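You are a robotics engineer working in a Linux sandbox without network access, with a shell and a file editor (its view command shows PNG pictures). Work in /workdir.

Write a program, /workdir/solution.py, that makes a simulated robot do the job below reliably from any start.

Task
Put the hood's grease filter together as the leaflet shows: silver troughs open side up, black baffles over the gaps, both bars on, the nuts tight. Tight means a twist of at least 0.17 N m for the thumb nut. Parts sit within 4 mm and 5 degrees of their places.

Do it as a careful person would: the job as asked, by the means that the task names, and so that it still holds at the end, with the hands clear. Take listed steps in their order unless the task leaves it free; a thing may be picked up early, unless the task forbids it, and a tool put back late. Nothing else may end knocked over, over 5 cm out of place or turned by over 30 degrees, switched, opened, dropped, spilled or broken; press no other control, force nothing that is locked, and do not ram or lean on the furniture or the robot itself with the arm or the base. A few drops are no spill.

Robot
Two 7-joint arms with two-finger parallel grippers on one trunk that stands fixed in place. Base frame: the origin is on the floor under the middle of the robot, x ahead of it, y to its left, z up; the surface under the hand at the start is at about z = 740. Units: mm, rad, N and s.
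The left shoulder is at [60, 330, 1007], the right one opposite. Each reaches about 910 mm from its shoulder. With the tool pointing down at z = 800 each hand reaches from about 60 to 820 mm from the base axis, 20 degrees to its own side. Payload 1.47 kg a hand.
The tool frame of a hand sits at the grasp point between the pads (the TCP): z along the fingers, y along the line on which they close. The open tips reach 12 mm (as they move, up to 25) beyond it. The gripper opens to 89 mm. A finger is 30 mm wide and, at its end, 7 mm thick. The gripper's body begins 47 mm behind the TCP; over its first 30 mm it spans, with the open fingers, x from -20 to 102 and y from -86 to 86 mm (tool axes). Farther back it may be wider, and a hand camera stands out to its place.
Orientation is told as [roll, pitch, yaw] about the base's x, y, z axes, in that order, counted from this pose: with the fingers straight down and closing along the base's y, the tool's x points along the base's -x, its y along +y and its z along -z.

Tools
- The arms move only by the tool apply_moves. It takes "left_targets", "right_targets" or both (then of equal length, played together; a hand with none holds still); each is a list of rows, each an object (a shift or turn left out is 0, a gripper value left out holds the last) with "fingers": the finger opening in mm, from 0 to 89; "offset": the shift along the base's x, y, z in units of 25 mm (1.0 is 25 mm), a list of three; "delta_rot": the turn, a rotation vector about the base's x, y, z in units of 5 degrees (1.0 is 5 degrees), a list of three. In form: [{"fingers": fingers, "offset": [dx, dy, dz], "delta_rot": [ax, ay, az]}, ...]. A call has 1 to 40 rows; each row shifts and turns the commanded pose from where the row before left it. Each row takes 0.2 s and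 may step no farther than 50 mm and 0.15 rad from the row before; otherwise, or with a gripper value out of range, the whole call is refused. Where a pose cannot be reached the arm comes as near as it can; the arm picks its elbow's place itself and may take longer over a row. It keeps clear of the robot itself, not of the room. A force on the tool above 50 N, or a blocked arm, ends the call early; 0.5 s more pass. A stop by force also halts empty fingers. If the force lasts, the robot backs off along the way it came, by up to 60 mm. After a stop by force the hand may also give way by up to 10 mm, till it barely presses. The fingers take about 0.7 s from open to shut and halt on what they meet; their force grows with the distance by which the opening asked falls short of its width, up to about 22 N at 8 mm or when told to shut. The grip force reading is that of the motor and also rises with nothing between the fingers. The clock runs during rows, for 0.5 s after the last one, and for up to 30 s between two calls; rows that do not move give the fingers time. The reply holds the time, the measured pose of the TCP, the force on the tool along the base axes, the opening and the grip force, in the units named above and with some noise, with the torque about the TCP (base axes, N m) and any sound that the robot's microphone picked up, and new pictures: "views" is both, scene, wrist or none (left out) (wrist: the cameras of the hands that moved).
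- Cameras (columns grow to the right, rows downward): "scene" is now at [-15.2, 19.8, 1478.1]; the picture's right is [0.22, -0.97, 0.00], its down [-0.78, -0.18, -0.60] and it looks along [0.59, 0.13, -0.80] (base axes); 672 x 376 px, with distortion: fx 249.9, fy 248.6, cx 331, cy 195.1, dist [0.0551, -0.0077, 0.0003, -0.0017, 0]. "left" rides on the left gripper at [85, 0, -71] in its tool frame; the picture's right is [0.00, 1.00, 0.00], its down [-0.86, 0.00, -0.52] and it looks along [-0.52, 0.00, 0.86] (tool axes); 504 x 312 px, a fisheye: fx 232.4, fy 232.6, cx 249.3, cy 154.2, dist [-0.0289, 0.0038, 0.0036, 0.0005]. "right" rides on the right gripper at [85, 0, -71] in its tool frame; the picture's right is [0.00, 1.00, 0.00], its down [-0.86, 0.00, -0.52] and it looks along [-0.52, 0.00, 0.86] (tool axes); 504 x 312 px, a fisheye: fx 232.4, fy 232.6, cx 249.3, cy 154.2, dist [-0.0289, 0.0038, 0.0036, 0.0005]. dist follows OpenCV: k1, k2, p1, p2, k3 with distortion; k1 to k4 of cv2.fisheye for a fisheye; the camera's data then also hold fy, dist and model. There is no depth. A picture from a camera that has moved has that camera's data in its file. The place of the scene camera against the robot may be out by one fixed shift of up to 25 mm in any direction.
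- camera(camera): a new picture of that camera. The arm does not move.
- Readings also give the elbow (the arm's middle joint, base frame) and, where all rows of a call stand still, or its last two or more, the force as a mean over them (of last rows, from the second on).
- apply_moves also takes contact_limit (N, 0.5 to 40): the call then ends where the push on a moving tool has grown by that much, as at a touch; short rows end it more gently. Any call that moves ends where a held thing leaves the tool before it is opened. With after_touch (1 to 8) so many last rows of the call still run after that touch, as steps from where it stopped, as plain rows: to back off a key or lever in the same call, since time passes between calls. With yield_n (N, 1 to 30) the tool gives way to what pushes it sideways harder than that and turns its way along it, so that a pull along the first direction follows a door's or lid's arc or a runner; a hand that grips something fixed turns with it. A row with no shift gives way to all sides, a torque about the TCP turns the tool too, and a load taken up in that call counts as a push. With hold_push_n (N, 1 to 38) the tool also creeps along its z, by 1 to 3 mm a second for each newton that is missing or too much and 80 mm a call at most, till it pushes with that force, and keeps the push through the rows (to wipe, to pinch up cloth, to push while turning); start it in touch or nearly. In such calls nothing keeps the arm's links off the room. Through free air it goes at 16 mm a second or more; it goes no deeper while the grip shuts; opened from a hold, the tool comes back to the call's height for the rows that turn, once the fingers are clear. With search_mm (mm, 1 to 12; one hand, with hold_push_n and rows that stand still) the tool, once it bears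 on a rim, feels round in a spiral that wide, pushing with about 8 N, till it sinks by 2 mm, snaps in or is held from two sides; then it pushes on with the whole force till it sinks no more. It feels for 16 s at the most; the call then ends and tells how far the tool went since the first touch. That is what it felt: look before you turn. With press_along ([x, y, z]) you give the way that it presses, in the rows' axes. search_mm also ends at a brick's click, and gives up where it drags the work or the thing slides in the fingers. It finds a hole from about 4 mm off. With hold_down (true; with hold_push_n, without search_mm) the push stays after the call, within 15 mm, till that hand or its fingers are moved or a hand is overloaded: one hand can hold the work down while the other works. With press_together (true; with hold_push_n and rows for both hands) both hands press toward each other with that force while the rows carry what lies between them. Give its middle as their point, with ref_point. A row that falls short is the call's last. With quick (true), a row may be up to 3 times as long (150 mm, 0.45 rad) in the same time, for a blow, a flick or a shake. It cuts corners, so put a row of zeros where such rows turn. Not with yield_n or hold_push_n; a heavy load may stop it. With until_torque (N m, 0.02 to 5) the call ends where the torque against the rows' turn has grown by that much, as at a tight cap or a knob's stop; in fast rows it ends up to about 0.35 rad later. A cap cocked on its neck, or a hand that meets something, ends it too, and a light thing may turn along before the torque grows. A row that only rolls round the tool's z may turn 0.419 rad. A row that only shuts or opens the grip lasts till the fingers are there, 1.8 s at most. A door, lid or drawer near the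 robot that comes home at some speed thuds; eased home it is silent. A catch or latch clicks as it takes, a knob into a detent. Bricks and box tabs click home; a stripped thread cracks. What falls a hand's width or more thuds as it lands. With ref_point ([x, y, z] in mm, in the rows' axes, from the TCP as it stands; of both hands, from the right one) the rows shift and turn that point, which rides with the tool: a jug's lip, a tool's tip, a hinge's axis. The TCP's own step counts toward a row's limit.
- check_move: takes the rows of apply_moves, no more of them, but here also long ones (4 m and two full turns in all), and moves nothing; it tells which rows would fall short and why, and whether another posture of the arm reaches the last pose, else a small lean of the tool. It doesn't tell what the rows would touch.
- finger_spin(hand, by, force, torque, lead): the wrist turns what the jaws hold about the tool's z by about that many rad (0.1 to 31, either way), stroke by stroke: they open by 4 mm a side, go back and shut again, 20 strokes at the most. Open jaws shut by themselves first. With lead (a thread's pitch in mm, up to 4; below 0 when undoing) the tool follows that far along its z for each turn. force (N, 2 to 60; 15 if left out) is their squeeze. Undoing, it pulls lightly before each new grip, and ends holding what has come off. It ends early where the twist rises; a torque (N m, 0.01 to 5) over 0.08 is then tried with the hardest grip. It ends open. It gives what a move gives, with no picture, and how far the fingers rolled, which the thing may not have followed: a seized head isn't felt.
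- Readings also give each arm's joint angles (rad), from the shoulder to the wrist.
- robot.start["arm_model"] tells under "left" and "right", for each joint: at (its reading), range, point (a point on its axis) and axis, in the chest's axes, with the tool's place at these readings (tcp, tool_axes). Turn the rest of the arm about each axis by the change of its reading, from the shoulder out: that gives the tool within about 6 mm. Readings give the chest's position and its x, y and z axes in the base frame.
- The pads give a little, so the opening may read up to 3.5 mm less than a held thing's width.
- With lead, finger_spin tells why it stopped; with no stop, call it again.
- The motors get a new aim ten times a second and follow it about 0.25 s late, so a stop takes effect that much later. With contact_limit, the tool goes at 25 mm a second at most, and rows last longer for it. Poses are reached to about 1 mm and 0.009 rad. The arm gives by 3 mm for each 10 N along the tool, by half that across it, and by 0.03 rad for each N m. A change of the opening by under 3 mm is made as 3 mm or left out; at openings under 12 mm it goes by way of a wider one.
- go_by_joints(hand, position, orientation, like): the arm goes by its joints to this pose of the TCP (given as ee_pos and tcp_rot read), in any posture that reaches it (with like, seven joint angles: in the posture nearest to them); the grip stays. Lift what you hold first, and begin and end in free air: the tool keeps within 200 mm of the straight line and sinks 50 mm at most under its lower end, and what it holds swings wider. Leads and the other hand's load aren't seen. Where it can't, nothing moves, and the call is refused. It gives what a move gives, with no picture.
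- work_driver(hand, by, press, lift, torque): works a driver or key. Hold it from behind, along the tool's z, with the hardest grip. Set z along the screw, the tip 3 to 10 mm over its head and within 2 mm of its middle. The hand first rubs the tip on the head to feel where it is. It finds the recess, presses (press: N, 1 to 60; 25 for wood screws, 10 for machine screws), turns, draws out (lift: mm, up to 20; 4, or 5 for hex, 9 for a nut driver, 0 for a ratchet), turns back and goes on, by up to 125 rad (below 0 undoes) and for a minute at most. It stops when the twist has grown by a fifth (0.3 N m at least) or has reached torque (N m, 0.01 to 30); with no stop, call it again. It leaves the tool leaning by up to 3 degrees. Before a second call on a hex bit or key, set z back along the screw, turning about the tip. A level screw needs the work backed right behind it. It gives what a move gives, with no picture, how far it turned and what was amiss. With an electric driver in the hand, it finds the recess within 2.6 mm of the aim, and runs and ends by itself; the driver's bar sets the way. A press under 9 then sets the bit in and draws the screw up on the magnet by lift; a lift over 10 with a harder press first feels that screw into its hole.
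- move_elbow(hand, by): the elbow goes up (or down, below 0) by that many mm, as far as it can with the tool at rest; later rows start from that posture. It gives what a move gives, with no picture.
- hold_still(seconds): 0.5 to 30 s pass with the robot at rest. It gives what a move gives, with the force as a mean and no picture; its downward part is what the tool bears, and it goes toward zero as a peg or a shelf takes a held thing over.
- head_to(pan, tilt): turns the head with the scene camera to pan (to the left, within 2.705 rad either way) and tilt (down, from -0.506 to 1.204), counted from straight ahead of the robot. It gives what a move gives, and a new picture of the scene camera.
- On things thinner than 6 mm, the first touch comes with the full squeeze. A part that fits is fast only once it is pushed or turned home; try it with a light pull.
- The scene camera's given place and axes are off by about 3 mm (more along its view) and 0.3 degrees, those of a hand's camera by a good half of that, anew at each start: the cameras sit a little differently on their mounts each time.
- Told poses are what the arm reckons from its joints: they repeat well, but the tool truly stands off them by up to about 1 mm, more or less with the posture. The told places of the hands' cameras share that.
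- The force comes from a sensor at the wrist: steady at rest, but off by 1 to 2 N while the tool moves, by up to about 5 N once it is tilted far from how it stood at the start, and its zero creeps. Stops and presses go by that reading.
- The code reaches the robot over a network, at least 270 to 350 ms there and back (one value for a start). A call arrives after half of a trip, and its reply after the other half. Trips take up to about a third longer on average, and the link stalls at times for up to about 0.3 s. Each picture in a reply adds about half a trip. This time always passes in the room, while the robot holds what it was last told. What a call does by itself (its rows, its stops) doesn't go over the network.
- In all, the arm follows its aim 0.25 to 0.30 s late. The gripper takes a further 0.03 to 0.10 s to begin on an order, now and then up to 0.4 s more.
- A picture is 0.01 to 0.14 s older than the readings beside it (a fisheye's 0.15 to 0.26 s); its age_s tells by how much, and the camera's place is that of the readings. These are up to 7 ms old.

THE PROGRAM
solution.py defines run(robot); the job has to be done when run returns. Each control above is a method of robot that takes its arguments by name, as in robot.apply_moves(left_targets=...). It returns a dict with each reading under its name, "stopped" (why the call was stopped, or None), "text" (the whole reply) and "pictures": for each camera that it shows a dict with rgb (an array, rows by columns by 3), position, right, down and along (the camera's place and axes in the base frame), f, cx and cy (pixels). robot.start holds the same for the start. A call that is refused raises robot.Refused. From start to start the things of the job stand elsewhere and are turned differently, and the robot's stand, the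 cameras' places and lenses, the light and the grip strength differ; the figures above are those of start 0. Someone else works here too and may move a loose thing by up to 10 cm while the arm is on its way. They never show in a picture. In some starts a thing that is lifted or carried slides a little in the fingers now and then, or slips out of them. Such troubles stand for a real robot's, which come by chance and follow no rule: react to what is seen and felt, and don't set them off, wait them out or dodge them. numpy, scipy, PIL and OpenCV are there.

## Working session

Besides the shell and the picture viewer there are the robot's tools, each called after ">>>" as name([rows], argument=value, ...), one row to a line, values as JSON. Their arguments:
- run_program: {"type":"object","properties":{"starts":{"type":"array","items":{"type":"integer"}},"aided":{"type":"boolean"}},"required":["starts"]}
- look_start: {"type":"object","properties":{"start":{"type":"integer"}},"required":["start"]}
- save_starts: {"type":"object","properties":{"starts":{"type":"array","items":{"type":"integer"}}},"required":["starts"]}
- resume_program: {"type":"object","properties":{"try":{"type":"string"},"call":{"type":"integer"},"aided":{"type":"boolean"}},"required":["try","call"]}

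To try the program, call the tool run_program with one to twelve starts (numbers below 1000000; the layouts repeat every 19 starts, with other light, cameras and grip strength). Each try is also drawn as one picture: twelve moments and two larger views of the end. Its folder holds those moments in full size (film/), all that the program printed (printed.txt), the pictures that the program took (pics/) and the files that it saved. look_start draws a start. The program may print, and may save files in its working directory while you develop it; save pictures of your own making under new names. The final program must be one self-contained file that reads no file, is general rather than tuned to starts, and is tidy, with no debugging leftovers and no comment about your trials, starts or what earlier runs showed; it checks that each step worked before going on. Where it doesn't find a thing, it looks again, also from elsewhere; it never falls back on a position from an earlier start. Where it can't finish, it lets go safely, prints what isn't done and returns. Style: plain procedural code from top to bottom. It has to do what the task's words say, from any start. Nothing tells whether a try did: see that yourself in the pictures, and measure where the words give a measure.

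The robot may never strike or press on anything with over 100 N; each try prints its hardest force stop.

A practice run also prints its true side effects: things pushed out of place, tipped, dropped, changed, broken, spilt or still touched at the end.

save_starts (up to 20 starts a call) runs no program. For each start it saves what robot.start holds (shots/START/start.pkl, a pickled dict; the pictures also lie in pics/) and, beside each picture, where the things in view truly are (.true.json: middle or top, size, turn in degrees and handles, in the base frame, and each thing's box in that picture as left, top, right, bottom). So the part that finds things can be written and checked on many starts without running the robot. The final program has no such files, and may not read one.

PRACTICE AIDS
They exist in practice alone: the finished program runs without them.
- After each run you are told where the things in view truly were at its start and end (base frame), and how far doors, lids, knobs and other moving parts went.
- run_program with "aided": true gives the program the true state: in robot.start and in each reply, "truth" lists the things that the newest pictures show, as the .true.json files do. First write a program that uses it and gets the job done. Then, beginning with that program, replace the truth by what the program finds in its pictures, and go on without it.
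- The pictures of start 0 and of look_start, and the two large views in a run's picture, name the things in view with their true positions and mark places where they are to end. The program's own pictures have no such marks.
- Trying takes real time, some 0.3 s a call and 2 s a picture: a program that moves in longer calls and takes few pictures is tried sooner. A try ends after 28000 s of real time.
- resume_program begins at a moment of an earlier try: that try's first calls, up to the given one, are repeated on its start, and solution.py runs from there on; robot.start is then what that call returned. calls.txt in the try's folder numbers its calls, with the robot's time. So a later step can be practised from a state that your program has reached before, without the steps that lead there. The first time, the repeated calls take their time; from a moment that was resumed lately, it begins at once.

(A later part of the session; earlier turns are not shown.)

```bash
cd /workdir && cat src/10_base.py src/20_models.py src/30_pictures.py src/40_fit.py src/50_search.py
```

```text
"""Assemble the grease filter: five troughs, four baffles, two clamp bars, four thumb nuts.

Lengths are in mm and poses are 4x4 matrices in the base frame. A part's own frame has its
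origin in the middle of its underside, x along its length and z up.
"""
from copy import copy
from itertools import islice
from types import SimpleNamespace

import cv2
import numpy as np
from scipy import fft
from scipy.spatial.transform import Rotation

TABLE = 740.0
BOARD = 8.0
EASY_REACH, FULL_REACH = 630, 641
SIDE = {"left": 1, "right": -1}
OTHER = {"left": "right", "right": "left"}
UP = np.array([0.0, 0.0, 1.0])
FINGERS_DOWN = np.diag([-1.0, 1.0, -1.0, 1.0])
SIGNS = ((1, 1), (1, -1), (-1, 1), (-1, -1))


class Setback(Exception):
    """A step went wrong."""


# ---------------------------------------------------------------- poses

def shift(x=0.0, y=0.0, z=0.0):
    pose = np.eye(4)
    pose[:3, 3] = x, y, z
    return pose


def turn(x=0.0, y=0.0, z=0.0):
    """The turn by a rotation vector given in degrees."""
    pose = np.eye(4)
    pose[:3, :3] = Rotation.from_rotvec([x, y, z], degrees=True).as_matrix()
    return pose


def nudge(six):
    return shift(*six[:3]) @ turn(*six[3:])


def inverse(pose):
    return np.linalg.inv(pose)


def carry(pose, points):
    return np.asarray(points, float) @ pose[:3, :3].T + pose[:3, 3]


def turn_of(pose):
    return Rotation.from_matrix(pose[:3, :3]).as_rotvec(degrees=True)


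def yaw_of(pose):
    return np.degrees(np.arctan2(pose[1, 0], pose[0, 0]))


def tilt_of(pose):
    return np.degrees(np.arccos(np.clip(pose[2, 2], -1, 1)))


def level(pose, z=TABLE):
    return shift(pose[0, 3], pose[1, 3], z) @ turn(z=yaw_of(pose))


def unit(vectors):
    return vectors / (np.linalg.norm(vectors, axis=-1, keepdims=True) + 1e-12)


def apart(a, b):
    """The level distance between two poses."""
    return float(np.linalg.norm(a[:2, 3] - b[:2, 3]))


# ---------------------------------------------------------------- shapes of the parts

def line(start, end, spacing=5.0):
    """Points on a straight edge, each with its direction."""
    start, end = np.array(start, float), np.array(end, float)
    length = np.linalg.norm(end - start)
    count = max(2, round(length / spacing))
    along = 0.5 + ((np.arange(count) + 0.5) / count - 0.5) * (1 - 1 / length)
    return np.hstack([start + along[:, None] * (end - start), np.tile((end - start) / length, (count, 1))])


def ring(x, y, z, radius, count):
    angle = (np.arange(count) + 0.25) * 2 * np.pi / count
    c, s, zero = np.cos(angle), np.sin(angle), np.zeros(count)
    return np.stack([x + radius * c, y + radius * s, z + zero, -s, c, zero], 1)


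def shape(size, edges, boxes):
    """A part that is symmetric in x and y, from the edges and solid boxes of one quarter."""
    edges, boxes = np.vstack(edges), np.array(boxes, float)
    mirrored = [np.sort(boxes * (a, b, 1), axis=1) for a, b in SIGNS]
    for k, (a, b) in enumerate(SIGNS):
        for axis, sign in enumerate((a, b)):
            middle = boxes[:, 0, axis] == 0
            mirrored[k][middle, :, axis] = boxes[middle, 1, axis][:, None] * (-1, 1)
    return SimpleNamespace(size=np.array(size, float), boxes=np.unique(np.vstack(mirrored), axis=0),
                           edges=np.vstack([edges * (a, b, 1, a, b, 1) for a, b in SIGNS]))


def frame_shape():
    rim, block, ledge, tooth = 23, 24, 3.9, 22
    edges = [line((0, y, z), (112, y, z), 7) for y, z in ((100, rim), (96, rim), (96, ledge), (72, ledge), (100, 0))]
    edges += [line((x, 0, z), (x, 70, z), 7) for x, z in ((135, rim), (130.3, rim), (130.3, 0), (135, 0))]
    edges += [line((112, y, block), (135, y, block)) for y in (70, 100)]
    edges += [line((x, 70, z), (x, 97, z)) for x, z in ((112, block), (135, block), (112, ledge))]
    edges += [line((x, y, ledge), (x, y, block), 7) for x, y in ((112, 70), (135, 100))]
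    boxes = [((0, 96, 0), (135, 100, rim)), ((130.3, 0, 0), (135, 100, rim)),
             ((112, 70, 0), (135, 100, block)), ((0, 72, 0), (135, 100, ledge)), ((121, 82.5, 0), (126, 87.5, 38))]
    for x in (24, 72):
        for half, z in ((6.1, tooth), (8, ledge)):
            edges += [line((x + s * half, 77.1, z), (x + s * half, 95.5, z)) for s in (1, -1)]
            edges += [line((x - half, 77.1, z), (x + half, 77.1, z))]
        boxes += [((x - 6.1, 77.1, 0), (x + 6.1, 95.5, tooth)), ((x - 8, 77.1, 0), (x + 8, 95.5, 14))]
    return shape((270, 200, 24), edges, boxes)


def trough_shape():
    edges = [line((0, y, z), (95, y, z), step) for y, z, step in ((14.5, 15.6, 6), (15.2, 0.9, 6), (12.6, 1.6, 9))]
    edges += [line((95, y, 1), (95, y, 15.6), 4) for y in (13, 15)] + [line((95, 0, 2.1), (95, 13, 2.1), 1.6)]
    return shape((190, 30, 16), edges, [((0, 13, 0), (95, 15, 15.5)), ((0, 0, 0), (95, 15, 1.5))])


def baffle_shape():
    edges = [line((0, y, z), (95, y, z), 6) for y, z in ((15.2, -0.3), (15.1, 13.8))]
    edges += [line((95, 15, 1), (95, 15, 13.7), 4), line((95, 0, 13.7), (95, 15, 13.7), 2)]
    return shape((190, 30, 14), edges, [((0, 13, 0), (95, 15, 13.7)), ((0, 0, 12), (95, 15, 13.7))])


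def bar_shape():
    edges = [line((0, 11.1, 5), (131, 11.1, 5), 6), line((134, 0, 5), (134, 9, 5), 2.5), ring(123.5, 0, 5, 3.15, 5),
             line((0, 11.1, 0), (131, 11.1, 0), 12), line((0, 5.4, 20.6), (28, 5.4, 20.6), 6),
             line((0, 5.8, 5), (28, 5.8, 5), 6), line((29.6, 0, 6.5), (29.6, 4.5, 6.5), 2),
             line((29.2, 0, 20.6), (29.2, 4.5, 20.6), 2), line((29.3, 5.3, 6), (29.3, 5.3, 19), 4)]
    return shape((268, 22, 22), edges, [((0, 0, 0), (134, 11.1, 5)), ((0, 0, 0), (29.2, 5.3, 20.6))])


SHAPES = {"frame": frame_shape(), "trough": trough_shape(), "baffle": baffle_shape(),
          "bar": bar_shape(), "nut": shape((25, 25, 15), [ring(0, 0, 15, 12.5, 4)],
                                            [((0, 0, 0), (x, y, 15)) for x, y in ((12.4, 5), (9.5, 9.5), (5, 12.4))])}
NUT_MIDDLE = 9.4
BODY = np.vstack([np.mgrid[-20:102:5j, -86:86:7j, -90:-47:2j].reshape(3, -1).T,
                  ring(0, 0, -170, 70, 12)[:, :3], ring(0, 0, -247, 80, 12)[:, :3]])
PLACES = {"trough": [shift(x, 0, 4) @ turn(z=90) for x in (-96, -48, 0, 48, 96)],
          "baffle": [shift(x, 0, 10) @ turn(z=90) for x in (-72, -24, 24, 72)],
          "bar": [shift(0, y, 24) for y in (-85, 85)],
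          "nut": [shift(123.5 * a, 85 * b, 29) for a, b in SIGNS]}


def thing(kind, pose, score=1.0, boxes=None):
    """Something on the table, with the boxes that it fills in its own frame."""
    return SimpleNamespace(kind=kind, pose=pose, score=score, flat=False,
                           boxes=SHAPES[kind].boxes if boxes is None else np.array(boxes))


def blocked(points, eye, boxes):
    """Which points are hidden from the eye by one of the boxes."""
    way = eye - points
    way = np.where(np.abs(way) < 1e-9, 1e-9, way)[:, None]
    a, b = (boxes[:, 0] + 0.05 - points[:, None]) / way, (boxes[:, 1] - 0.05 - points[:, None]) / way
    enter, leave = np.minimum(a, b).max(2), np.maximum(a, b).min(2)
    return ((enter < leave) & (leave > 0) & (enter < 1)).any(1)


def nut_edges(eye):
    """The outline of a nut and the mouth of its hole, as they show from the eye."""
    bearing = np.arctan2(eye[1], eye[0])
    edges = [ring(0, 0, 15 if eye[2] > 7 else 0, 2.9, 10)] if abs(eye[2] - 7) > 0.2 * np.linalg.norm(eye) else []
    for radius, low, high, count in ((12.4, 5, 13.8, 28), (7.2, 0, 5, 12)):
        for z, facing in ((low, eye[2] < low), (high, eye[2] > high)):
            rim = ring(0, 0, z, radius, count)
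            edges.append(rim[facing | (rim[:, :2] @ eye[:2] > radius ** 2)])
        spread = np.arccos(min(1.0, radius / (np.hypot(*eye[:2]) + 1e-9)))
        for angle in (bearing + spread, bearing - spread) if spread > 0.8 else ():
            x, y = radius * np.cos(angle), radius * np.sin(angle)
            edges.append(line((x, y, low), (x, y, high), 2))
    edges = np.vstack(edges)
    steps = edges[:, None, :3] + unit(eye - edges[:, :3])[:, None] * np.arange(1, 30, 1.5)[:, None]
    inside = (np.hypot(steps[..., 0], steps[..., 1]) < 12.1) & (np.abs(steps[..., 2] - NUT_MIDDLE) < 4.3)
    return edges[~inside.any(1)]


def edges_from(kind, eye):
    if kind == "nut":
        return nut_edges(eye)
    model = SHAPES[kind]
    return model.edges[~blocked(model.edges[:, :3], eye, model.boxes)]


def fingertip(opening):
    """How far the fingertips reach beyond the tool's grasp point."""
    return float(np.interp(opening, (0, 10, 20, 30, 38, 45, 60, 75, 89),
                           (24.4, 25, 25.4, 25.2, 24.6, 23.6, 21.1, 17.4, 12.4)))


def finger_hulls(opening):
    """Corner points, in the tool's frame, of the convex pieces of both fingers."""
    y, z = opening / 2, fingertip(opening)
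    pieces = ((15, ((y, z), (y + 7, z), (y, z - 12), (y + 9, z - 12))),
              (15, ((y, z - 12), (y + 12.5, z - 12), (y, z - 52), (y + 14, z - 52))),
              (12, ((y + 2, z - 48), (y + 17, z - 44), (y + 41, z - 72), (y + 2, z - 72))))
    return [np.array([(x, side * v, w) for x in (-half, half) for v, w in outline])
            for side in (1, -1) for half, outline in pieces]


def gripper_points(opening):
    """Points on the fingers, the body and the wrist, in the tool's frame."""
    y, z = opening / 2, fingertip(opening)
    outline = [(y + out, z - back) for back in (0, 4) for out in (0, 3.5, 7)]
    outline += [(y + out, z - back) for back in (8, 12, 16, 21, 27, 35, 44) for out in (0, 6.5, 13)]
    outline += [(y + 17, z - 44), (y + 30, z - 60)]
    fingers = [(x, side * v, w) for x in np.linspace(-15, 15, 7) for v, w in outline for side in (1, -1)]
    return np.vstack([fingers, BODY])


def spine(kind, pose, short=0.0):
    """Points along the middle of a part, up to so far short of its ends."""
    half = 0.0 if kind == "nut" else SHAPES[kind].size[0] / 2 - short
    return carry(pose, [(x, 0, 10) for x in np.linspace(-half, half, 25)])


def clearance(points, things, least=20.0):
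    """The least distance from the points to any of the things, counted up to the given one."""
    for other in things:
        local = carry(inverse(other.pose), points)
        near = (local > other.boxes.min((0, 1)) - least) & (local < other.boxes.max((0, 1)) + least)
        local = local[near.all(1), None]
        outside = np.maximum(np.maximum(other.boxes[:, 0] - local, local - other.boxes[:, 1]), 0)
        least = np.linalg.norm(outside, axis=2).min(initial=least)
    return least


# ---------------------------------------------------------------- pictures of the hand cameras

MOUNT = shift(85, 0, -71) @ turn(y=-31.1) @ turn(z=90)


def pixels(view, points):
    """Fisheye projection of points in the camera's frame."""
    x, y, z = np.moveaxis(points, -1, 0)
    radius = np.hypot(x, y) + 1e-9
    angle = np.arctan2(radius, z)
    k, a2 = view.dist, np.minimum(angle, 1.4) ** 2
    scale = angle * (1 + a2 * (k[0] + a2 * (k[1] + a2 * (k[2] + a2 * k[3])))) / radius
    return np.stack([x * scale, y * scale], -1) * view.focal + view.centre


def project(view, points):
    return pixels(view, carry(inverse(view.camera), points))


def sample(image, places, mode=cv2.INTER_LINEAR):
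    places = places.astype(np.float32)
    return cv2.remap(image, places[..., 0], places[..., 1], mode, borderMode=cv2.BORDER_REPLICATE)


def in_sight(view, places):
    return sample(view.open, places[None], cv2.INTER_NEAREST)[0] > 0


def make_view(picture, opening, mount_error, white=0.0):
    """A picture with its camera's pose, its tool's pose and the mask of what the gripper leaves open."""
    told = np.eye(4)
    told[:3] = np.stack([picture[key] for key in ("right", "down", "along", "position")], 1)
    told[:3, :3] = Rotation.from_matrix(told[:3, :3]).as_matrix()
    rgb = np.asarray(picture["rgb"])
    view = SimpleNamespace(told=told, camera=told @ mount_error, tool=told @ inverse(MOUNT), dist=picture["dist"],
                           focal=np.array([picture["f"], picture["fy"]]),
                           centre=np.array([picture["cx"], picture["cy"]]), faint=0.02,
                           log=cv2.GaussianBlur(np.log(rgb.astype(np.float32) + 20), (0, 0), 0.6) - white)
    view.rgb = rgb  #DBG
    height, width = rgb.shape[:2]
    rows, columns = np.mgrid[:height, :width]
    shut = (np.hypot(columns - width / 2, rows - height / 2) > width / 2 - 4) | (rows > height - 20)
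    shut = shut.astype(np.uint8)
    shut[[0, -1]] = shut[:, [0, -1]] = 1
    for hull in finger_hulls(opening):
        outline = pixels(view, carry(inverse(MOUNT @ mount_error), hull))
        cv2.fillConvexPoly(shut, cv2.convexHull(np.round(outline).astype(np.int32)), 1)
    view.open = 1 - cv2.dilate(shut, np.ones((7, 7), np.uint8))
    return view


def white_of(views):
    """The camera's colour cast, from the bright and least coloured parts of its pictures."""
    shades = np.vstack([view.log[view.open > 0][::20] for view in views])
    shades = shades[shades[:, 0] > np.median(shades[:, 0])]
    shades = shades - shades[:, 1:2]
    return np.median(shades[shades[:, 0] <= np.median(shades[:, 0])], 0)


def wood_of(log):
    return log[..., 0] - log[..., 1]


def brass_of(log):
    return log[..., 1] - log[..., 2] - 1.6 * wood_of(log)


# ---------------------------------------------------------------- fitting a shape to the edges in pictures

def visible_edges(view, kind, pose, others):
    """The part's edge points that this view shows, and where in the picture."""
    edges = edges_from(kind, (inverse(pose) @ view.camera)[:3, 3])
    points = carry(pose, edges[:, :3])
    places = project(view, points)
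    keep = in_sight(view, places)
    for other in others:
        if keep.any() and apart(other.pose, pose) < 300:
            local = inverse(other.pose)
            keep[keep] = ~blocked(carry(local, points[keep]), (local @ view.camera)[:3, 3], other.boxes)
    return edges[keep], places[keep]


def edge_profiles(view, kind, pose, others, reach):
    """Across each visible edge point: the picture's edges nearby, and how the point moves with the pose."""
    edges, places = visible_edges(view, kind, pose, others)
    if len(edges) < 4:
        return None
    points = edges[:, :3]
    to_camera = inverse(view.camera) @ pose
    slopes = np.stack([pixels(view, carry(to_camera, points + step)) - places for step in 0.1 * np.eye(3)], -1) / 0.1
    along = unit(np.einsum("nij,nj->ni", slopes, edges[:, 3:]))
    across = along[:, ::-1] * (1, -1)
    pull = np.einsum("ni,nij->nj", across, slopes)
    steps = np.arange(-reach - 1, reach + 1.1, 0.5)
    strip = sum(sample(view.log, places[:, None] + steps[:, None] * across[:, None] + k * along[:, None],
                       cv2.INTER_CUBIC) for k in (-3, -1.5, 0, 1.5, 3)) / 5
    contrast = np.sqrt(((strip[:, 2:] - strip[:, :-2]) ** 2).mean(2))
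    before, middle, after = contrast[:, :-2], contrast[:, 1:-1], contrast[:, 2:]
    peak = (middle > before) & (middle >= after)
    offset = steps[2:-2] + peak * 0.25 * (before - after) / np.minimum(before - 2 * middle + after, -1e-9)
    return SimpleNamespace(offset=offset, strength=peak * middle ** 2 / (middle ** 2 + view.faint ** 2),
                           motion=np.hstack([pull, np.radians(np.cross(points, pull))]))


def all_profiles(views, kind, pose, others, reach):
    found = [p for p in (edge_profiles(view, kind, pose, others, reach) for view in views) if p]
    if not found:
        return None
    return SimpleNamespace(**{key: np.vstack([vars(p)[key] for p in found]) for key in vars(found[0])})


def attraction(profiles, moved, blur):
    """For each edge point: how far off the picture's edge lies, its weight, and how well they agree."""
    miss = profiles.offset - moved[:, None]
    match = profiles.strength * np.exp(-miss ** 2 / (2 * blur ** 2))
    total = match.sum(1)
    return (match * miss).sum(1) / (total + 1e-9), total / (total + 0.15), match.max(1)


def best_jump(profiles, freedom, reach):
    """The change of pose, among many tried, that lays the most edge points on edges."""
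    blur = np.exp(-np.arange(-8, 9) ** 2 / (2 * 2.6 ** 2)).astype(np.float32)
    table = cv2.filter2D(profiles.strength.astype(np.float32), -1, blur[None], borderType=cv2.BORDER_CONSTANT)
    table = np.pad(np.minimum(table, 1), ((0, 0), (1, 1)), constant_values=0.15)
    random = np.random.default_rng(0)
    rows = np.arange(0, len(table), 1 + len(table) // 500)
    best = np.zeros((1, 6))
    for spread in (1.0, 0.5, 0.25, 0.12):
        scatter = random.normal(size=(800, 6)) * freedom * spread
        tries = np.vstack([best, np.repeat(best, 800 // len(best), 0) + scatter])
        columns = np.clip(np.round(2 * (tries @ profiles.motion[rows].T + reach) + 1), 0, table.shape[1] - 1)
        merit = table[rows, columns.astype(int)].mean(1) - 0.003 * ((tries / freedom) ** 2).sum(1)
        best = tries[np.argsort(-merit)[:8]]
    return best[0]


def fit(kind, pose, views, freedom, others=(), reach=10):
    """The pose near the given one that matches the pictures best, with the share of edges that agree.

    freedom gives the expected error along and about the part's own axes (mm, degrees)."""
    freedom = np.maximum(np.array(freedom, float), 1e-4)
    profiles = all_profiles(views, kind, pose, others, reach)
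    if profiles is None:
        return pose, 0.0
    change = best_jump(profiles, freedom, reach)
    for blurs in ((1.6, 1.6, 1.2, 1.2), (1.0, 1.0, 0.8, 0.8)):
        profiles = all_profiles(views, kind, pose @ nudge(change), others, 4)
        if profiles is None:
            return pose, 0.0
        step = np.zeros(6)
        for blur in blurs:
            miss, weight, _ = attraction(profiles, profiles.motion @ step, blur)
            weighted = profiles.motion.T * weight * min(1.0, 60 / len(weight))
            step += np.linalg.solve(weighted @ profiles.motion + np.diag(freedom ** -2),
                                    weighted @ miss - (change + step) / freedom ** 2)
        change = change + step
    return pose @ nudge(change), float(attraction(profiles, profiles.motion @ step, 1.0)[2].mean())


def best_fit(kind, starts, views, freedom, others=(), reach=10):
    return max((fit(kind, start, views, freedom, others, reach) for start in starts), key=lambda result: result[1])


def calibrate(views, frame):
    """How the camera sits on its mount, from views of the frame with the wrist turned differently."""
    freedom = np.array([5, 5, 0.1, 0.05, 0.05, 2] + [2.5, 2.5, 3] + [0.17] * 3)
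    seen = [fit("frame", frame, [view], (4, 4, 3, 0, 0, 0.7), reach=14)[0] for view in views]
    matrix = np.vstack([np.hstack([frame[:3, :2], -view.told[:3, :3]]) for view in views])
    first = np.linalg.lstsq(matrix, np.hstack([(pose - frame)[:3, 3] for pose in seen]), rcond=None)[0]
    change = np.r_[first[:2], 0, 0, 0, np.median([yaw_of(inverse(frame) @ pose) for pose in seen]), first[2:], 0, 0, 0]
    for blur in (2, 1.5, 1.2, 1, 1, 0.8):
        pose = frame @ nudge(change[:6])
        matrix, pull = np.diag(freedom ** -2), -change / freedom ** 2
        for view in views:
            view.camera = view.told @ nudge(change[6:])
            profiles = edge_profiles(view, "frame", pose, (), 5)
            local = inverse(pose) @ view.camera
            as_frame = [local @ nudge(-0.01 * step) @ inverse(local) for step in np.eye(6)]
            as_frame = np.array([np.r_[m[:3, 3], turn_of(m)] / 0.01 for m in as_frame])
            motion = np.hstack([profiles.motion, profiles.motion @ as_frame.T])
            miss, weight, _ = attraction(profiles, np.zeros(len(motion)), blur)
            matrix += 0.2 * (motion.T * weight) @ motion
            pull += 0.2 * (motion.T * weight) @ miss
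        change += np.linalg.solve(matrix, pull)
    return nudge(change[6:]), frame @ nudge(change[:6])

# ---------------------------------------------------------------- searching pictures for the parts

CELL = 2.0


def grid_of(x_range, y_range):
    return np.dstack(np.meshgrid(np.arange(*x_range, CELL), np.arange(*y_range, CELL), indexing="ij"))


def overhead(views, grid, z):
    """The views laid onto a level plane: colour, and edges as complex numbers of twice their direction."""
    points = np.dstack([grid, np.full(grid.shape[:2], z)])
    edges, colour, total = 0, 0, 1e-6
    for view in views:
        places, distance = project(view, points), np.linalg.norm(points - view.camera[:3, 3], axis=2)
        weight = sample(view.open, places, cv2.INTER_NEAREST) * (250 * (view.camera[2, 3] - z) / distance ** 2) ** 2
        image = sample(view.log, places)
        along = cv2.Sobel(image, -1, 1, 0, scale=0.25) - 1j * cv2.Sobel(image, -1, 0, 1, scale=0.25)
        edges = edges + weight * (along ** 2).mean(2) / ((abs(along) ** 2).mean(2) + 0.04 ** 2)
        colour, total = colour + weight[..., None] * image, total + weight
    return SimpleNamespace(grid=grid, z=z, edges=edges / (total + 0.03), seen=total > 0.03,
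                           log=colour / total[..., None])


def peaks(merit, spacing, least, count):
    """The cells of the best local maxima."""
    merit = merit.astype(np.float32)
    cells = np.argwhere((merit >= cv2.dilate(merit, np.ones((spacing, spacing), np.uint8))) & (merit > least))
    return sorted(map(tuple, cells), key=lambda cell: -merit[cell])[:count]


def sweep(maps, kind, height, count):
    """The poses at which the part's edges of this height lie best on the edges of the maps."""
    edges = SHAPES[kind].edges
    edges = edges[(np.abs(edges[:, 2] - height) < 1.5) & (edges[:, 5] == 0)]
    rows, columns = maps[0].edges.shape
    size = [fft.next_fast_len(n + 90) for n in (rows, columns)]
    spectra = [fft.fft2(cv2.GaussianBlur(m.edges.real, (0, 0), 0.7) + 1j * cv2.GaussianBlur(m.edges.imag, (0, 0), 0.7),
                        size).astype(np.complex64) for m in maps]
    best, choice = np.zeros((rows, columns)), np.zeros((rows, columns, 2))
    for yaw in np.arange(0, 180, 2.0):
        spin = np.exp(1j * np.radians(yaw))
        points = (edges[:, 0] + 1j * edges[:, 1]) * spin / CELL
        stencil = np.zeros(size, np.complex64)
        np.add.at(stencil, (np.round(points.real).astype(int), np.round(points.imag).astype(int)),
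                  ((edges[:, 3] + 1j * edges[:, 4]) * spin) ** 2 / len(edges))
        stencil = fft.fft2(stencil).conj()
        for plane, spectrum in zip(maps, spectra):
            merit = fft.ifft2(spectrum * stencil).real[:rows, :columns]
            choice[merit > best] = yaw, plane.z - height
            best = np.maximum(best, merit)
    return [(best[cell], shift(*maps[0].grid[cell], choice[cell][1]) @ turn(z=choice[cell][0]))
            for cell in peaks(best, 9, 0.15, count)]


def nearest(views, pose, count):
    return sorted(views, key=lambda view: apart(view.camera, pose))[:count]


def colours(views, pose, points):
    """The logarithms of red, green and blue at those points of a part that the views show."""
    found = []
    for view in views:
        places = project(view, carry(pose, points))
        found.append(sample(view.log, places[None])[0][in_sight(view, places)])
    return np.vstack(found)


def finish(views, kind, pose):
    """How far a long part's surface looks like wood, and how bright it is against its surroundings."""
    length, width, height = SHAPES[kind].size / 2
    top = {"trough": 7, "baffle": 14, "bar": 5}[kind]
    start = 40 if kind == "bar" else 0
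    inside = colours(views, pose, np.vstack([line((a * start, 5 * b, top), (a * (length - 18), 5 * b, top))[:, :3]
                                             for a, b in SIGNS]))
    around = colours(views, pose, np.vstack([line((0, b * (width + 15), 0), (a * length, b * (width + 15), 0))[:, :3]
                                             for a, b in SIGNS]))
    if min(len(inside), len(around)) < 10:
        return 1.0, 0.0
    return np.median(wood_of(inside)), np.median(inside[:, 0]) - np.percentile(around[:, 0], 70)


def footprint(part, margin=0.0):
    """The outline of a part from above."""
    length, width, height = SHAPES[part.kind].size
    corners = carry(part.pose, [(a * (length / 2 + margin), b * (width / 2 + margin), z)
                                for a, b in SIGNS for z in (0, height)])
    return cv2.convexHull(corners[:, :2].astype(np.float32))


def overlap(a, b, margin=0.0):
    return cv2.intersectConvexConvex(footprint(a, margin), footprint(b))[0] > 0


def identify(views, pose, freedom, others=()):
    """The trough or baffle near this pose: the black one shows its back and the silver one its inside."""
    fits = {kind: fit(kind, pose, views, freedom, others) for kind in ("trough", "baffle")}
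    form = max(fits, key=lambda kind: fits[kind][1])
    wood, brightness = finish(views, form, fits[form][0])
    kind = "trough" if brightness + 2 * (fits["trough"][1] - fits["baffle"][1]) > -0.7 else "baffle"
    return thing(kind, fits[kind][0], fits[kind][1] * (wood < 0.1))


def long_parts(views, maps):
    """Everything in the maps that may be a trough, a baffle or a bar."""
    found = []
    for merit, pose in sweep(maps[1:], "baffle", 14, 60):
        part = identify(nearest(views, pose, 4), pose, (5, 2, 4, 6, 1.5, 1))
        part.score += merit - 0.6
        found.append(part)
    for merit, pose in sweep(maps[:-1], "bar", 5, 12):
        near = nearest(views, pose, 4)
        pose, score = fit("bar", pose, near, (5, 2, 4, 2, 1, 1))
        found.append(thing("bar", pose, (score + merit - 0.6) * (finish(near, "bar", pose)[0] < 0.1)))
    return found


def brass_spots(maps):
    """Everything in the maps that may be a nut."""
    brass = np.array([cv2.blur(brass_of(m.log) * m.seen, (7, 7)) for m in maps])
    return [thing("nut", shift(*maps[0].grid[cell], maps[brass[(..., *cell)].argmax()].z - NUT_MIDDLE),
                  min(3 * brass.max(0)[cell], 0.9)) for cell in peaks(brass.max(0), 11, 0.1, 25)]


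def nut_middle(views, guess):
    """The point near the guess at which all views show a disc of brass, and how full that disc is."""
    points = np.stack(np.meshgrid(*[np.arange(-15.0, 16)] * 3), -1).reshape(31, -1, 3) + guess
    total = 0
    for view in views:
        radius = view.focal[0] * 11.5 / np.linalg.norm(view.camera[:3, 3] - guess)
        half = int(radius) + 1
        disc = (np.hypot(*np.mgrid[-half:half + 1, -half:half + 1]) < radius).astype(np.float32)
        brass = np.clip(brass_of(view.log) / 0.15, 0, 1) * view.open
        total = total + sample(cv2.filter2D(brass, -1, disc / disc.sum()), project(view, points))
    weight = np.maximum(total - 0.93 * total.max(), 1e-9)
    return (points * weight[..., None]).sum((0, 1)) / weight.sum(), total.max() / len(views)


def fit_nut(views, middle):
    """The pose of a nut that may stand, lean or lie in any direction."""
    starts = [shift(*middle) @ turn(z=360 * k / count) @ turn(y=tilt) @ shift(z=-NUT_MIDDLE)
              for tilt, count in ((0, 1), (25, 6), (48, 10), (90, 14), (140, 6), (180, 1)) for k in range(count)]
    pose = best_fit("nut", starts, views, (1, 1, 1, 12, 12, 0), reach=7)[0]
    return fit("nut", pose, views, (1, 1, 1, 4, 4, 0), reach=5)[0]


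def find_leaflet(views):
    """The leaflet leans back behind the work; it stands where the views agree on its print."""
    across = np.arange(-450, 550, 3.0)
    sheet = np.concatenate(np.meshgrid(0.0, across, np.arange(0, 240, 3.0)), 1).transpose(0, 2, 1)
    best = (0.0, shift(1100, 0, TABLE))
    for x in range(700, 1000, 5):
        prints, masks = [], []
        for view in views:
            places = project(view, carry(shift(x, 0, TABLE) @ turn(y=30), sheet))
            grey = sample(view.log, places).mean(2)
            masks.append(cv2.erode(sample(view.open, places, cv2.INTER_NEAREST), np.ones((7, 7))))
            prints.append((cv2.GaussianBlur(grey, (0, 0), 1) - cv2.GaussianBlur(grey, (0, 0), 4)) * masks[-1])
        power = np.square(prints).sum(0)
        shared, whole = (np.convolve(a.sum(1), np.ones(140), "same")
                         for a in (np.sum(prints, 0) ** 2 - power, power * (np.sum(masks, 0) - 1.0)))
        top = shared >= shared.max() - 0.01 * abs(shared.max())
        agreement = shared.max() / (whole[top].mean() + 1e-9)
        if agreement > best[0]:
            best = agreement, shift(x, across[top].mean(), TABLE)
    return thing("leaflet", best[1] @ turn(y=30), best[0], [((-3, -225, -20), (300, 225, 330))])


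def find_boards(ground):
    """The wooden boards on which the parts lie."""
    wood = ((wood_of(ground.log) > 0.15) & (brass_of(ground.log) < 0.08) & ground.seen).astype(np.uint8)
    for operation, size in ((cv2.MORPH_OPEN, 3), (cv2.MORPH_CLOSE, 25), (cv2.MORPH_OPEN, 61)):
        wood = cv2.morphologyEx(wood, operation, cv2.getStructuringElement(cv2.MORPH_ELLIPSE, (size, size)))
    boards = []
    for outline in cv2.findContours(wood, cv2.RETR_EXTERNAL, cv2.CHAIN_APPROX_NONE)[0]:
        points = ground.grid[outline[:, 0, 1], outline[:, 0, 0]]
        middle, (length, width), yaw = cv2.minAreaRect(points.astype(np.float32))
        boards.append(thing("board", shift(*middle, TABLE) @ turn(z=yaw),
                            boxes=[((-length / 2, -width / 2, 0), (length / 2, width / 2, BOARD))]))
    return boards


def bare_spots(ground, margin):
    """The points of the map around which the table top is plain."""
    plain = ground.seen & (np.abs(wood_of(ground.log)) < 0.12) & (cv2.blur(np.abs(ground.edges), (3, 3)) < 0.28)
    return cv2.distanceTransform(np.pad(plain, 1).astype(np.uint8), cv2.DIST_L2, 5)[1:-1, 1:-1] * CELL > margin
```

```bash
cd /workdir && cat src/60_arm.py src/70_know.py
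```

```text
# ---------------------------------------------------------------- moving the arms

def tool_pose(job, hand):
    pose = shift(*job.reading[hand + "_ee_pos"])
    pose[:3, :3] = Rotation.from_euler("xyz", job.reading[hand + "_tcp_rot"]).as_matrix()
    return pose @ FINGERS_DOWN


def opening(job, hand):
    return job.reading[hand + "_gripper_width"]


def upright(x, y, z, yaw):
    """The tool's pose with its fingers straight down."""
    return shift(x, y, z) @ turn(z=yaw) @ FINGERS_DOWN


def lean_and_yaw(hand, tool):
    """A tool's orientation as a lean after a yaw, the yaw counted within the range of the wrist."""
    axis = np.cross(UP, -tool[:3, 2])
    lean = unit(axis) * np.degrees(np.arctan2(np.linalg.norm(axis), -tool[2, 2]))
    yaw = yaw_of(turn(*-lean) @ tool @ FINGERS_DOWN)
    return lean, SIDE[hand] * ((SIDE[hand] * yaw + 25) % 360 - 25)


def wrist_strain(hand, tool):
    """By how many degrees the yaw lies outside the middle of the wrist's range."""
    return max(0.0, abs(SIDE[hand] * lean_and_yaw(hand, tool)[1] - 135) - 90)


def facing(hand, pose):
    """A long part's pose, taken from the end that suits the wrist."""
    return min(pose, pose @ turn(z=180), key=lambda way: wrist_strain(hand, way @ FINGERS_DOWN))


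def shoulder(hand):
    return shift(60, 330 * SIDE[hand], 1007)


def stretch(hand, tool):
    """The distance from the shoulder to the wrist that this pose needs; the arm gives 649 mm."""
    to_shoulder = shoulder(hand)[:3, 3] - carry(tool, (0, 0, -247))
    along = to_shoulder @ tool[:3, 2]
    return float(np.hypot(along, np.linalg.norm(to_shoulder - along * tool[:3, 2]) - 76))


def leaned(job, hand, tool, pivot):
    """The pose leaned back about the pivot as little as needed to be in reach and clear of the leaflet."""
    axis = np.cross(unit((pivot - shoulder(hand)[:3, 3]) * (1, 1, 0)), UP)
    for angle in np.arange(0, 56, 1.5):
        pose = shift(*pivot) @ turn(*axis * angle) @ shift(*-pivot) @ tool
        if stretch(hand, pose) <= FULL_REACH and clearance(carry(pose, BODY), [job.leaflet]) > 12:
            return pose, angle
    return None, None


def aloft(tool):
    """The pose raised until all of the gripper is above everything that lies on the table."""
    return shift(z=max(0.0, TABLE + 63 - carry(tool, gripper_points(60))[:, 2].min())) @ tool


def row(start, end):
    return {"offset": ((end[:3, 3] - start[:3, 3]) / 25).tolist(),
            "delta_rot": (turn_of(end @ inverse(start)) / 5).tolist()}


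def rows_through(hand, poses, step, degrees=7.5):
    """Rows that lead the tool through the poses in straight lines."""
    rows = []
    for start, end in zip(poses, poses[1:]):
        (lean0, yaw0), (lean1, yaw1) = lean_and_yaw(hand, start), lean_and_yaw(hand, end)
        way = end[:3, 3] - start[:3, 3]
        count = int(max(np.linalg.norm(way) / step, (abs(yaw1 - yaw0) + np.linalg.norm(lean1 - lean0)) / degrees)) + 1
        between = [shift(*start[:3, 3] + s * way) @ turn(*lean0 + s * (lean1 - lean0))
                   @ turn(z=yaw0 + s * (yaw1 - yaw0)) @ FINGERS_DOWN for s in np.linspace(0, 1, count + 1)]
        rows += [row(a, b) for a, b in zip(between, between[1:])]
    return rows


def in_reach(job, hand, tool):
    rows = rows_through(hand, [aloft(tool_pose(job, hand)), aloft(tool), tool], 100, 20)
    return "every row is in reach" in job.robot.check_move(**{hand + "_targets": rows})


def play(job, hand, rows):
    """Run the rows through free air."""
    for first in range(0, len(rows), 40):
        job.reading = job.robot.apply_moves(**{hand + "_targets": rows[first:first + 40]})
        if job.reading["stopped"]:
            raise Setback(f"the {hand} arm was stopped: {job.reading['stopped']}")


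def feel(job, hand, way, limit, step=4.0):
    """Shift the tool slowly until it meets a push of so many newtons; tell whether it met one."""
    count = min(40, int(np.linalg.norm(way) / step) + 1)
    rows = [{"offset": (np.array(way) / count / 25).tolist()}] * count
    job.reading = job.robot.apply_moves(**{hand + "_targets": rows}, contact_limit=limit)
    return bool(job.reading["stopped"])


def lift(job, hand, height):
    count = int(height / 15) + 1
    play(job, hand, [{"offset": [0, 0, height / count / 25]}] * count)


def rise(job, hand):
    height = (aloft(tool_pose(job, hand)) - tool_pose(job, hand))[2, 3]
    if height > 2:
        lift(job, hand, height)


def set_fingers(job, hand, width):
    play(job, hand, [{"fingers": float(min(width, 89))}, {}])


def travel(job, hand, tool, fingers=None):
    """Go up and across to above the pose. One hand works at a time while the other waits at its side."""
    if job.hand not in (None, hand):
        park(job, job.hand)
    job.hand = hand
    rise(job, hand)
    rows = rows_through(hand, [tool_pose(job, hand), aloft(tool)], 30)
    if fingers is not None:
        rows[0]["fingers"] = float(fingers)
        rows += [{}] * (3 - len(rows))
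    play(job, hand, rows)


def park(job, hand):
    """Bring the arm to its side of the table, in a posture from which the wrist can turn both ways."""
    if hand == job.hand:
        travel(job, hand, upright(400, 400 * SIDE[hand], 1000, 90 * SIDE[hand]))
    job.reading = job.robot.go_by_joints(hand=hand, position=[400, 400 * SIDE[hand], 1000],
                                         orientation=[0, 0, SIDE[hand] * np.pi / 2],
                                         like=[-0.2, -0.3, 0, 2.2, 0, 1.1, -1.8])
    job.hand = None


def unwind(job, hand):
    """Roll the wrist back to the middle of its range."""
    angle = SIDE[hand] * np.degrees(-1.0 - job.reading[hand + "_joint angles"][6])
    count = int(abs(angle) / 8) + 1
    play(job, hand, [{"delta_rot": [0, 0, angle / count / 5]}] * count)


def look(job, hand):
    reply = job.robot.camera(camera=hand)
    job.seen_truth = reply.get("truth", [])  #DBG
    return make_view(reply["pictures"][hand], opening(job, hand), job.mount_error[hand], job.white[hand])


def look_from(job, hand, tools, target, fingers=None):
    """Views of the target from as near to these poses as the arm can come."""
    views = []
    for tool in tools:
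        tool = leaned(job, hand, tool, target[:3, 3])[0]
        if tool is not None:
            travel(job, hand, tool, None if views else fingers)
            views.append(look(job, hand))
    if not views:
        raise Setback("there is no place to look from")
    return views


def aim(job, hand, hold, goal):
    """Bring what rides at hold on the tool to the goal, taking out ever smaller shares of the arm's scatter."""
    for share in (1, 0.7, 0.4):
        rows = rows_through(hand, [tool_pose(job, hand), goal @ inverse(hold)], 15)
        play(job, hand, [{key: [share * value for value in values] for key, values in step.items()} for step in rows])
        error = inverse(goal) @ tool_pose(job, hand) @ hold
        if np.hypot(*error[:2, 3]) < 0.4 and np.linalg.norm(turn_of(error)) < 0.4:
            break
    dbg('   aim', share, show(error))  #DBG


def rub(job, hand, steps):
    """Shift the tool step by step while it presses down lightly."""
    rows = [{"offset": (np.array(step) / 25).tolist()} for step in steps]
    job.reading = job.robot.apply_moves(**{hand + "_targets": rows}, hold_push_n=3)


def stir(job, hand):
    """Rub the held part in a small spiral on the edge that it has caught on, so that it slips in."""
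    count = np.arange(37)
    path = 2 * np.minimum(count / 30, (36 - count) / 4).clip(0, 1) * np.exp(2j * np.pi * count / 9)
    rub(job, hand, [(step.real, step.imag, 0) for step in np.diff(path)])


# ---------------------------------------------------------------- knowing where things are

def seated(job):
    return [thing(kind, job.frame.pose @ PLACES[kind][number]) for kind, number in job.filled]


def everything(job, but=None):
    return [other for other in (job.frame, *seated(job), *job.loose) if other is not but]


def empty_places(job, kind):
    return [number for number in range(len(PLACES[kind])) if (kind, number) not in job.filled]


def forget(job, part):
    job.loose = [other for other in job.loose if other is not part]


def same_thing(a, b):
    """Whether two findings rest on the same marks in the pictures."""
    if (a.kind == "nut") != (b.kind == "nut"):
        return False
    if a.kind == "nut":
        return apart(a.pose, b.pose) < 20
    return abs(a.pose[:3, 0] @ b.pose[:3, 0]) > 0.985 and overlap(a, b, -8)


def sunk(job, part):
    """Whether a finding lies within the frame's walls or a part that is fitted, where nothing loose can be."""
    return (part.kind != "nut" and clearance(spine(part.kind, part.pose, 22), [job.frame]) == 0
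            or any(same_thing(part, other) and part.pose[2, 3] < other.pose[2, 3] + 8 for other in seated(job)))


def doubts_about(job, part):
    return sum(apart(part.pose, pose) < 20 for pose in job.doubts)


def pick_out(job, found):
    """The most credible findings, as many of each kind as are not yet in the frame."""
    def credit(part):
        crossed = any(overlap(part, other, -2) for other in everything(job) if "nut" not in (part.kind, other.kind))
        return part.score - 0.25 * crossed - 0.5 * sunk(job, part) - 0.1 * doubts_about(job, part)

    job.loose = []
    while True:
        found = [part for part in found if part.score > 0.35 and not any(same_thing(part, other) for other in job.loose)
                 and sum(other.kind == part.kind for other in job.loose) < len(empty_places(job, part.kind))]
        if not found:
            return
        job.loose.append(max(found, key=credit))


def survey(job, attempt):
    """Look over the whole table with both hands, from other points at each attempt."""
    ahead, aside = ((0, 0), (25, 45), (-30, -45))[attempt % 3]
    views = []
    for hand in sorted(SIDE, key=lambda hand: hand != job.hand):
        own = []
        for x, y in ((520, 480), (680, 390), (520, 260), (680, 130), (520, 0)):
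            travel(job, hand, upright(x + ahead, (y + aside) * SIDE[hand], 950, 90 * SIDE[hand]), None if own else 89)
            own.append(look(job, hand))
        cast = white_of(own)
        job.white[hand] = job.white[hand] + cast
        for view in own:
            view.log -= cast
        views += own
    take_stock(job, views)


def on_table(job, point):
    """Whether a point lies over the stretch of table in front of the leaflet."""
    x, y = point[:2] - job.leaflet.pose[:2, 3]
    return x > -560 and abs(y) < 600 and clearance(point[None], [job.leaflet]) > 5


def take_stock(job, views):
    grid = grid_of((150, 1000), (-680, 760))
    maps = [overhead(views, grid, TABLE + height) for height in (5, 14, 23, 32, 41)]
    job.leaflet = max(filter(None, (job.leaflet, find_leaflet(views))), key=lambda leaflet: leaflet.score)
    job.boards = find_boards(maps[0])
    job.bare = SimpleNamespace(grid=grid, mask=bare_spots(overhead(views, grid, TABLE), 28))
    frames = []
    for merit, pose in sweep(maps[2:3], "frame", 23, 6):
        if job.frame and pose[:3, 0] @ job.frame.pose[:3, 0] < 0:
            pose = pose @ turn(z=180)
        if on_table(job, pose[:3, 3]):
            pose, score = fit("frame", pose, nearest(views, pose, 4), (3, 3, 0, 0, 0, 1))
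            frames.append(thing("frame", pose, score + merit))
    if not frames:
        raise Setback("the frame is not in sight")
    job.frame = max(frames, key=lambda frame: frame.score)
    pick_out(job, [part for part in long_parts(views, maps) + brass_spots(maps[1:]) if on_table(job, part.pose[:3, 3])])
    dbg_stock(job, frames)  #DBG


def calibrate_cameras(job):
    for hand in sorted(SIDE, key=lambda hand: hand != job.hand):
        if hand not in job.calibrated:
            x, y = job.frame.pose[:2, 3]
            tools = [upright(min(x, 620), y, TABLE + 110, SIDE[hand] * yaw) for yaw in (60, 150, 240)]
            views = look_from(job, hand, tools, job.frame.pose)
            mount_error, pose = calibrate(views, job.frame.pose)
            scores = [fit("frame", pose, [view], (0.3, 0.3, 0, 0, 0, 0.1))[1] for view in views]
            dbg('cal', hand, show(mount_error), show(pose), np.round(scores, 2))  #DBG
            if len(views) < 3 or min(scores) < 0.5:
                raise Setback("the frame is not where it was seen")
            job.mount_error[hand], job.frame.pose = mount_error, pose
            job.calibrated.add(hand)


def refit_frame(job, views, spread, in_front=()):
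    others = everything(job, but=job.frame) + list(in_front)
    pose, score = fit("frame", job.frame.pose, views, (spread, spread, 0.4, 0.04, 0.04, spread / 3), others)
    dbg('   frame', show(pose), '%.2f' % score, err(job, 'frame', pose))  #DBG
    if score < 0.5:
        raise Setback("the frame is not where it was seen")
    job.frame.pose = level(pose)
    return pose


def locate(kind, pose, views, freedom, others, span):
    """Fit a long part, also at points up to span along its length, where its sides look just the same."""
    first = fit(kind, pose, views, freedom, others)
    freedom = np.minimum(np.r_[5, freedom[1:]], (5, 1, 1, 1, 0.5, 0.5))
    slid = best_fit(kind, [first[0] @ shift(way) for way in range(-span, span + 1, 12)], views, freedom, others)
    return slid if slid[1] > first[1] + 0.03 else first


def settle(job, part, views):
    """Where a part lies nearly flat on the table or a board, take that for its exact height and tilt."""
    part.flat = False
    tilt, pitch = tilt_of(part.pose), np.degrees(abs(part.pose[2, 0]))
    nearly_flat = tilt < 12 if part.kind == "nut" else tilt < 8 and pitch < 2
    for floor in (TABLE, TABLE + BOARD):
        if nearly_flat and abs(part.pose[2, 3] - floor) < 3.5:
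            start = level(shift(*carry(part.pose, (0, 0, 10))) @ turn(z=yaw_of(part.pose)), floor)
            part.pose = fit(part.kind, start, views, (1.5, 1, 0, 0, 0, 0.5), everything(job, but=part))[0]
            part.flat = True


def examine(job, hand, part):
    """Look closely at a loose part and at its neighbours."""
    others = everything(job, but=part)
    if part.kind == "nut":
        middle = carry(part.pose, (0, 0, NUT_MIDDLE))
        tools = [upright(*middle + 83 * UP, SIDE[hand] * yaw) @ shift(-15) for yaw in (250, 150, 50)]
        views = look_from(job, hand, tools, shift(*middle), 89)
        middle, part.score = nut_middle(views, nut_middle(views, middle)[0])
        part.pose = fit_nut(views, middle)
    else:
        above = facing(hand, level(part.pose, part.pose[2, 3])) @ FINGERS_DOWN
        tools = [above @ shift(*offset) for offset in ((-60, -30, -100), (0, 0, -125), (30, 35, -75))]
        views = look_from(job, hand, tools, part.pose, 89)
        starts = [part.pose @ shift(z=8) @ turn(*tilt) @ shift(z=-8)
                  for tilt in ((0, 0), (18, 0), (-18, 0), (0, 5), (0, -5))]
        pose = best_fit(part.kind, starts, views, (6, 3, 3, 6, 1.5, 1.5), others)[0]
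        part.pose, part.score = locate(part.kind, pose, views, (3, 1, 1, 3, 0.7, 0.7), others, 96)
        if part.kind != "bar":
            part.score *= identify(views, part.pose, (1, 1, 1, 1, 0.5, 0.5), others).kind == part.kind
    dbg('examine', hand, part.kind, show(part.pose), '%.2f' % part.score, err(job, part.kind, part.pose))  #DBG
    if part.score < 0.57 - 0.04 * doubts_about(job, part) or sunk(job, part):
        job.doubts.append(part.pose)
        raise Setback(f"the {part.kind} is not where it was seen")
    settle(job, part, views)
    for other in job.loose:
        if other is not part and overlap(part, other, 45):
            if other.kind == "nut":
                middle, score = nut_middle(views, carry(other.pose, (0, 0, NUT_MIDDLE)))
                pose = shift(*middle - NUT_MIDDLE * UP)
            else:
                pose, score = fit(other.kind, other.pose, views, (5, 2, 2, 3, 0.7, 1), everything(job, but=other))
            if score > 0.6:
                other.pose = pose


def look_at_frame(job, spread):
    hand = min(SIDE, key=lambda hand: apart(shoulder(hand), job.frame.pose) - 60 * (hand == job.hand))
    above = facing(hand, job.frame.pose) @ FINGERS_DOWN
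    views = look_from(job, hand, [above @ shift(x, y, -120) for x, y in ((30, 45), (-70, -45))], job.frame.pose, 89)
    refit_frame(job, views, spread)
    return views


def check_seat(job, kind, number, views):
    """Make sure that a part sits in its place."""
    place = job.frame.pose @ PLACES[kind][number]
    others = [other for other in everything(job) if other.kind != kind or apart(other.pose, place) > 1]
    pose, score = fit(kind, place, views, (1, 1, 2, 2, 2, 0) if kind == "nut" else (1.5, 1.5, 1.5, 1, 0.5, 0.7), others)
    error = inverse(place) @ pose
    dbg('   seat', kind, number, show(error), '%.2f' % score)  #DBG
    if score < 0.5 or np.linalg.norm(error[:3, 3]) > 3.8 or tilt_of(error) > 4.5:
        job.filled.remove((kind, number))
        raise Setback(f"a {kind} does not sit in its place")
```

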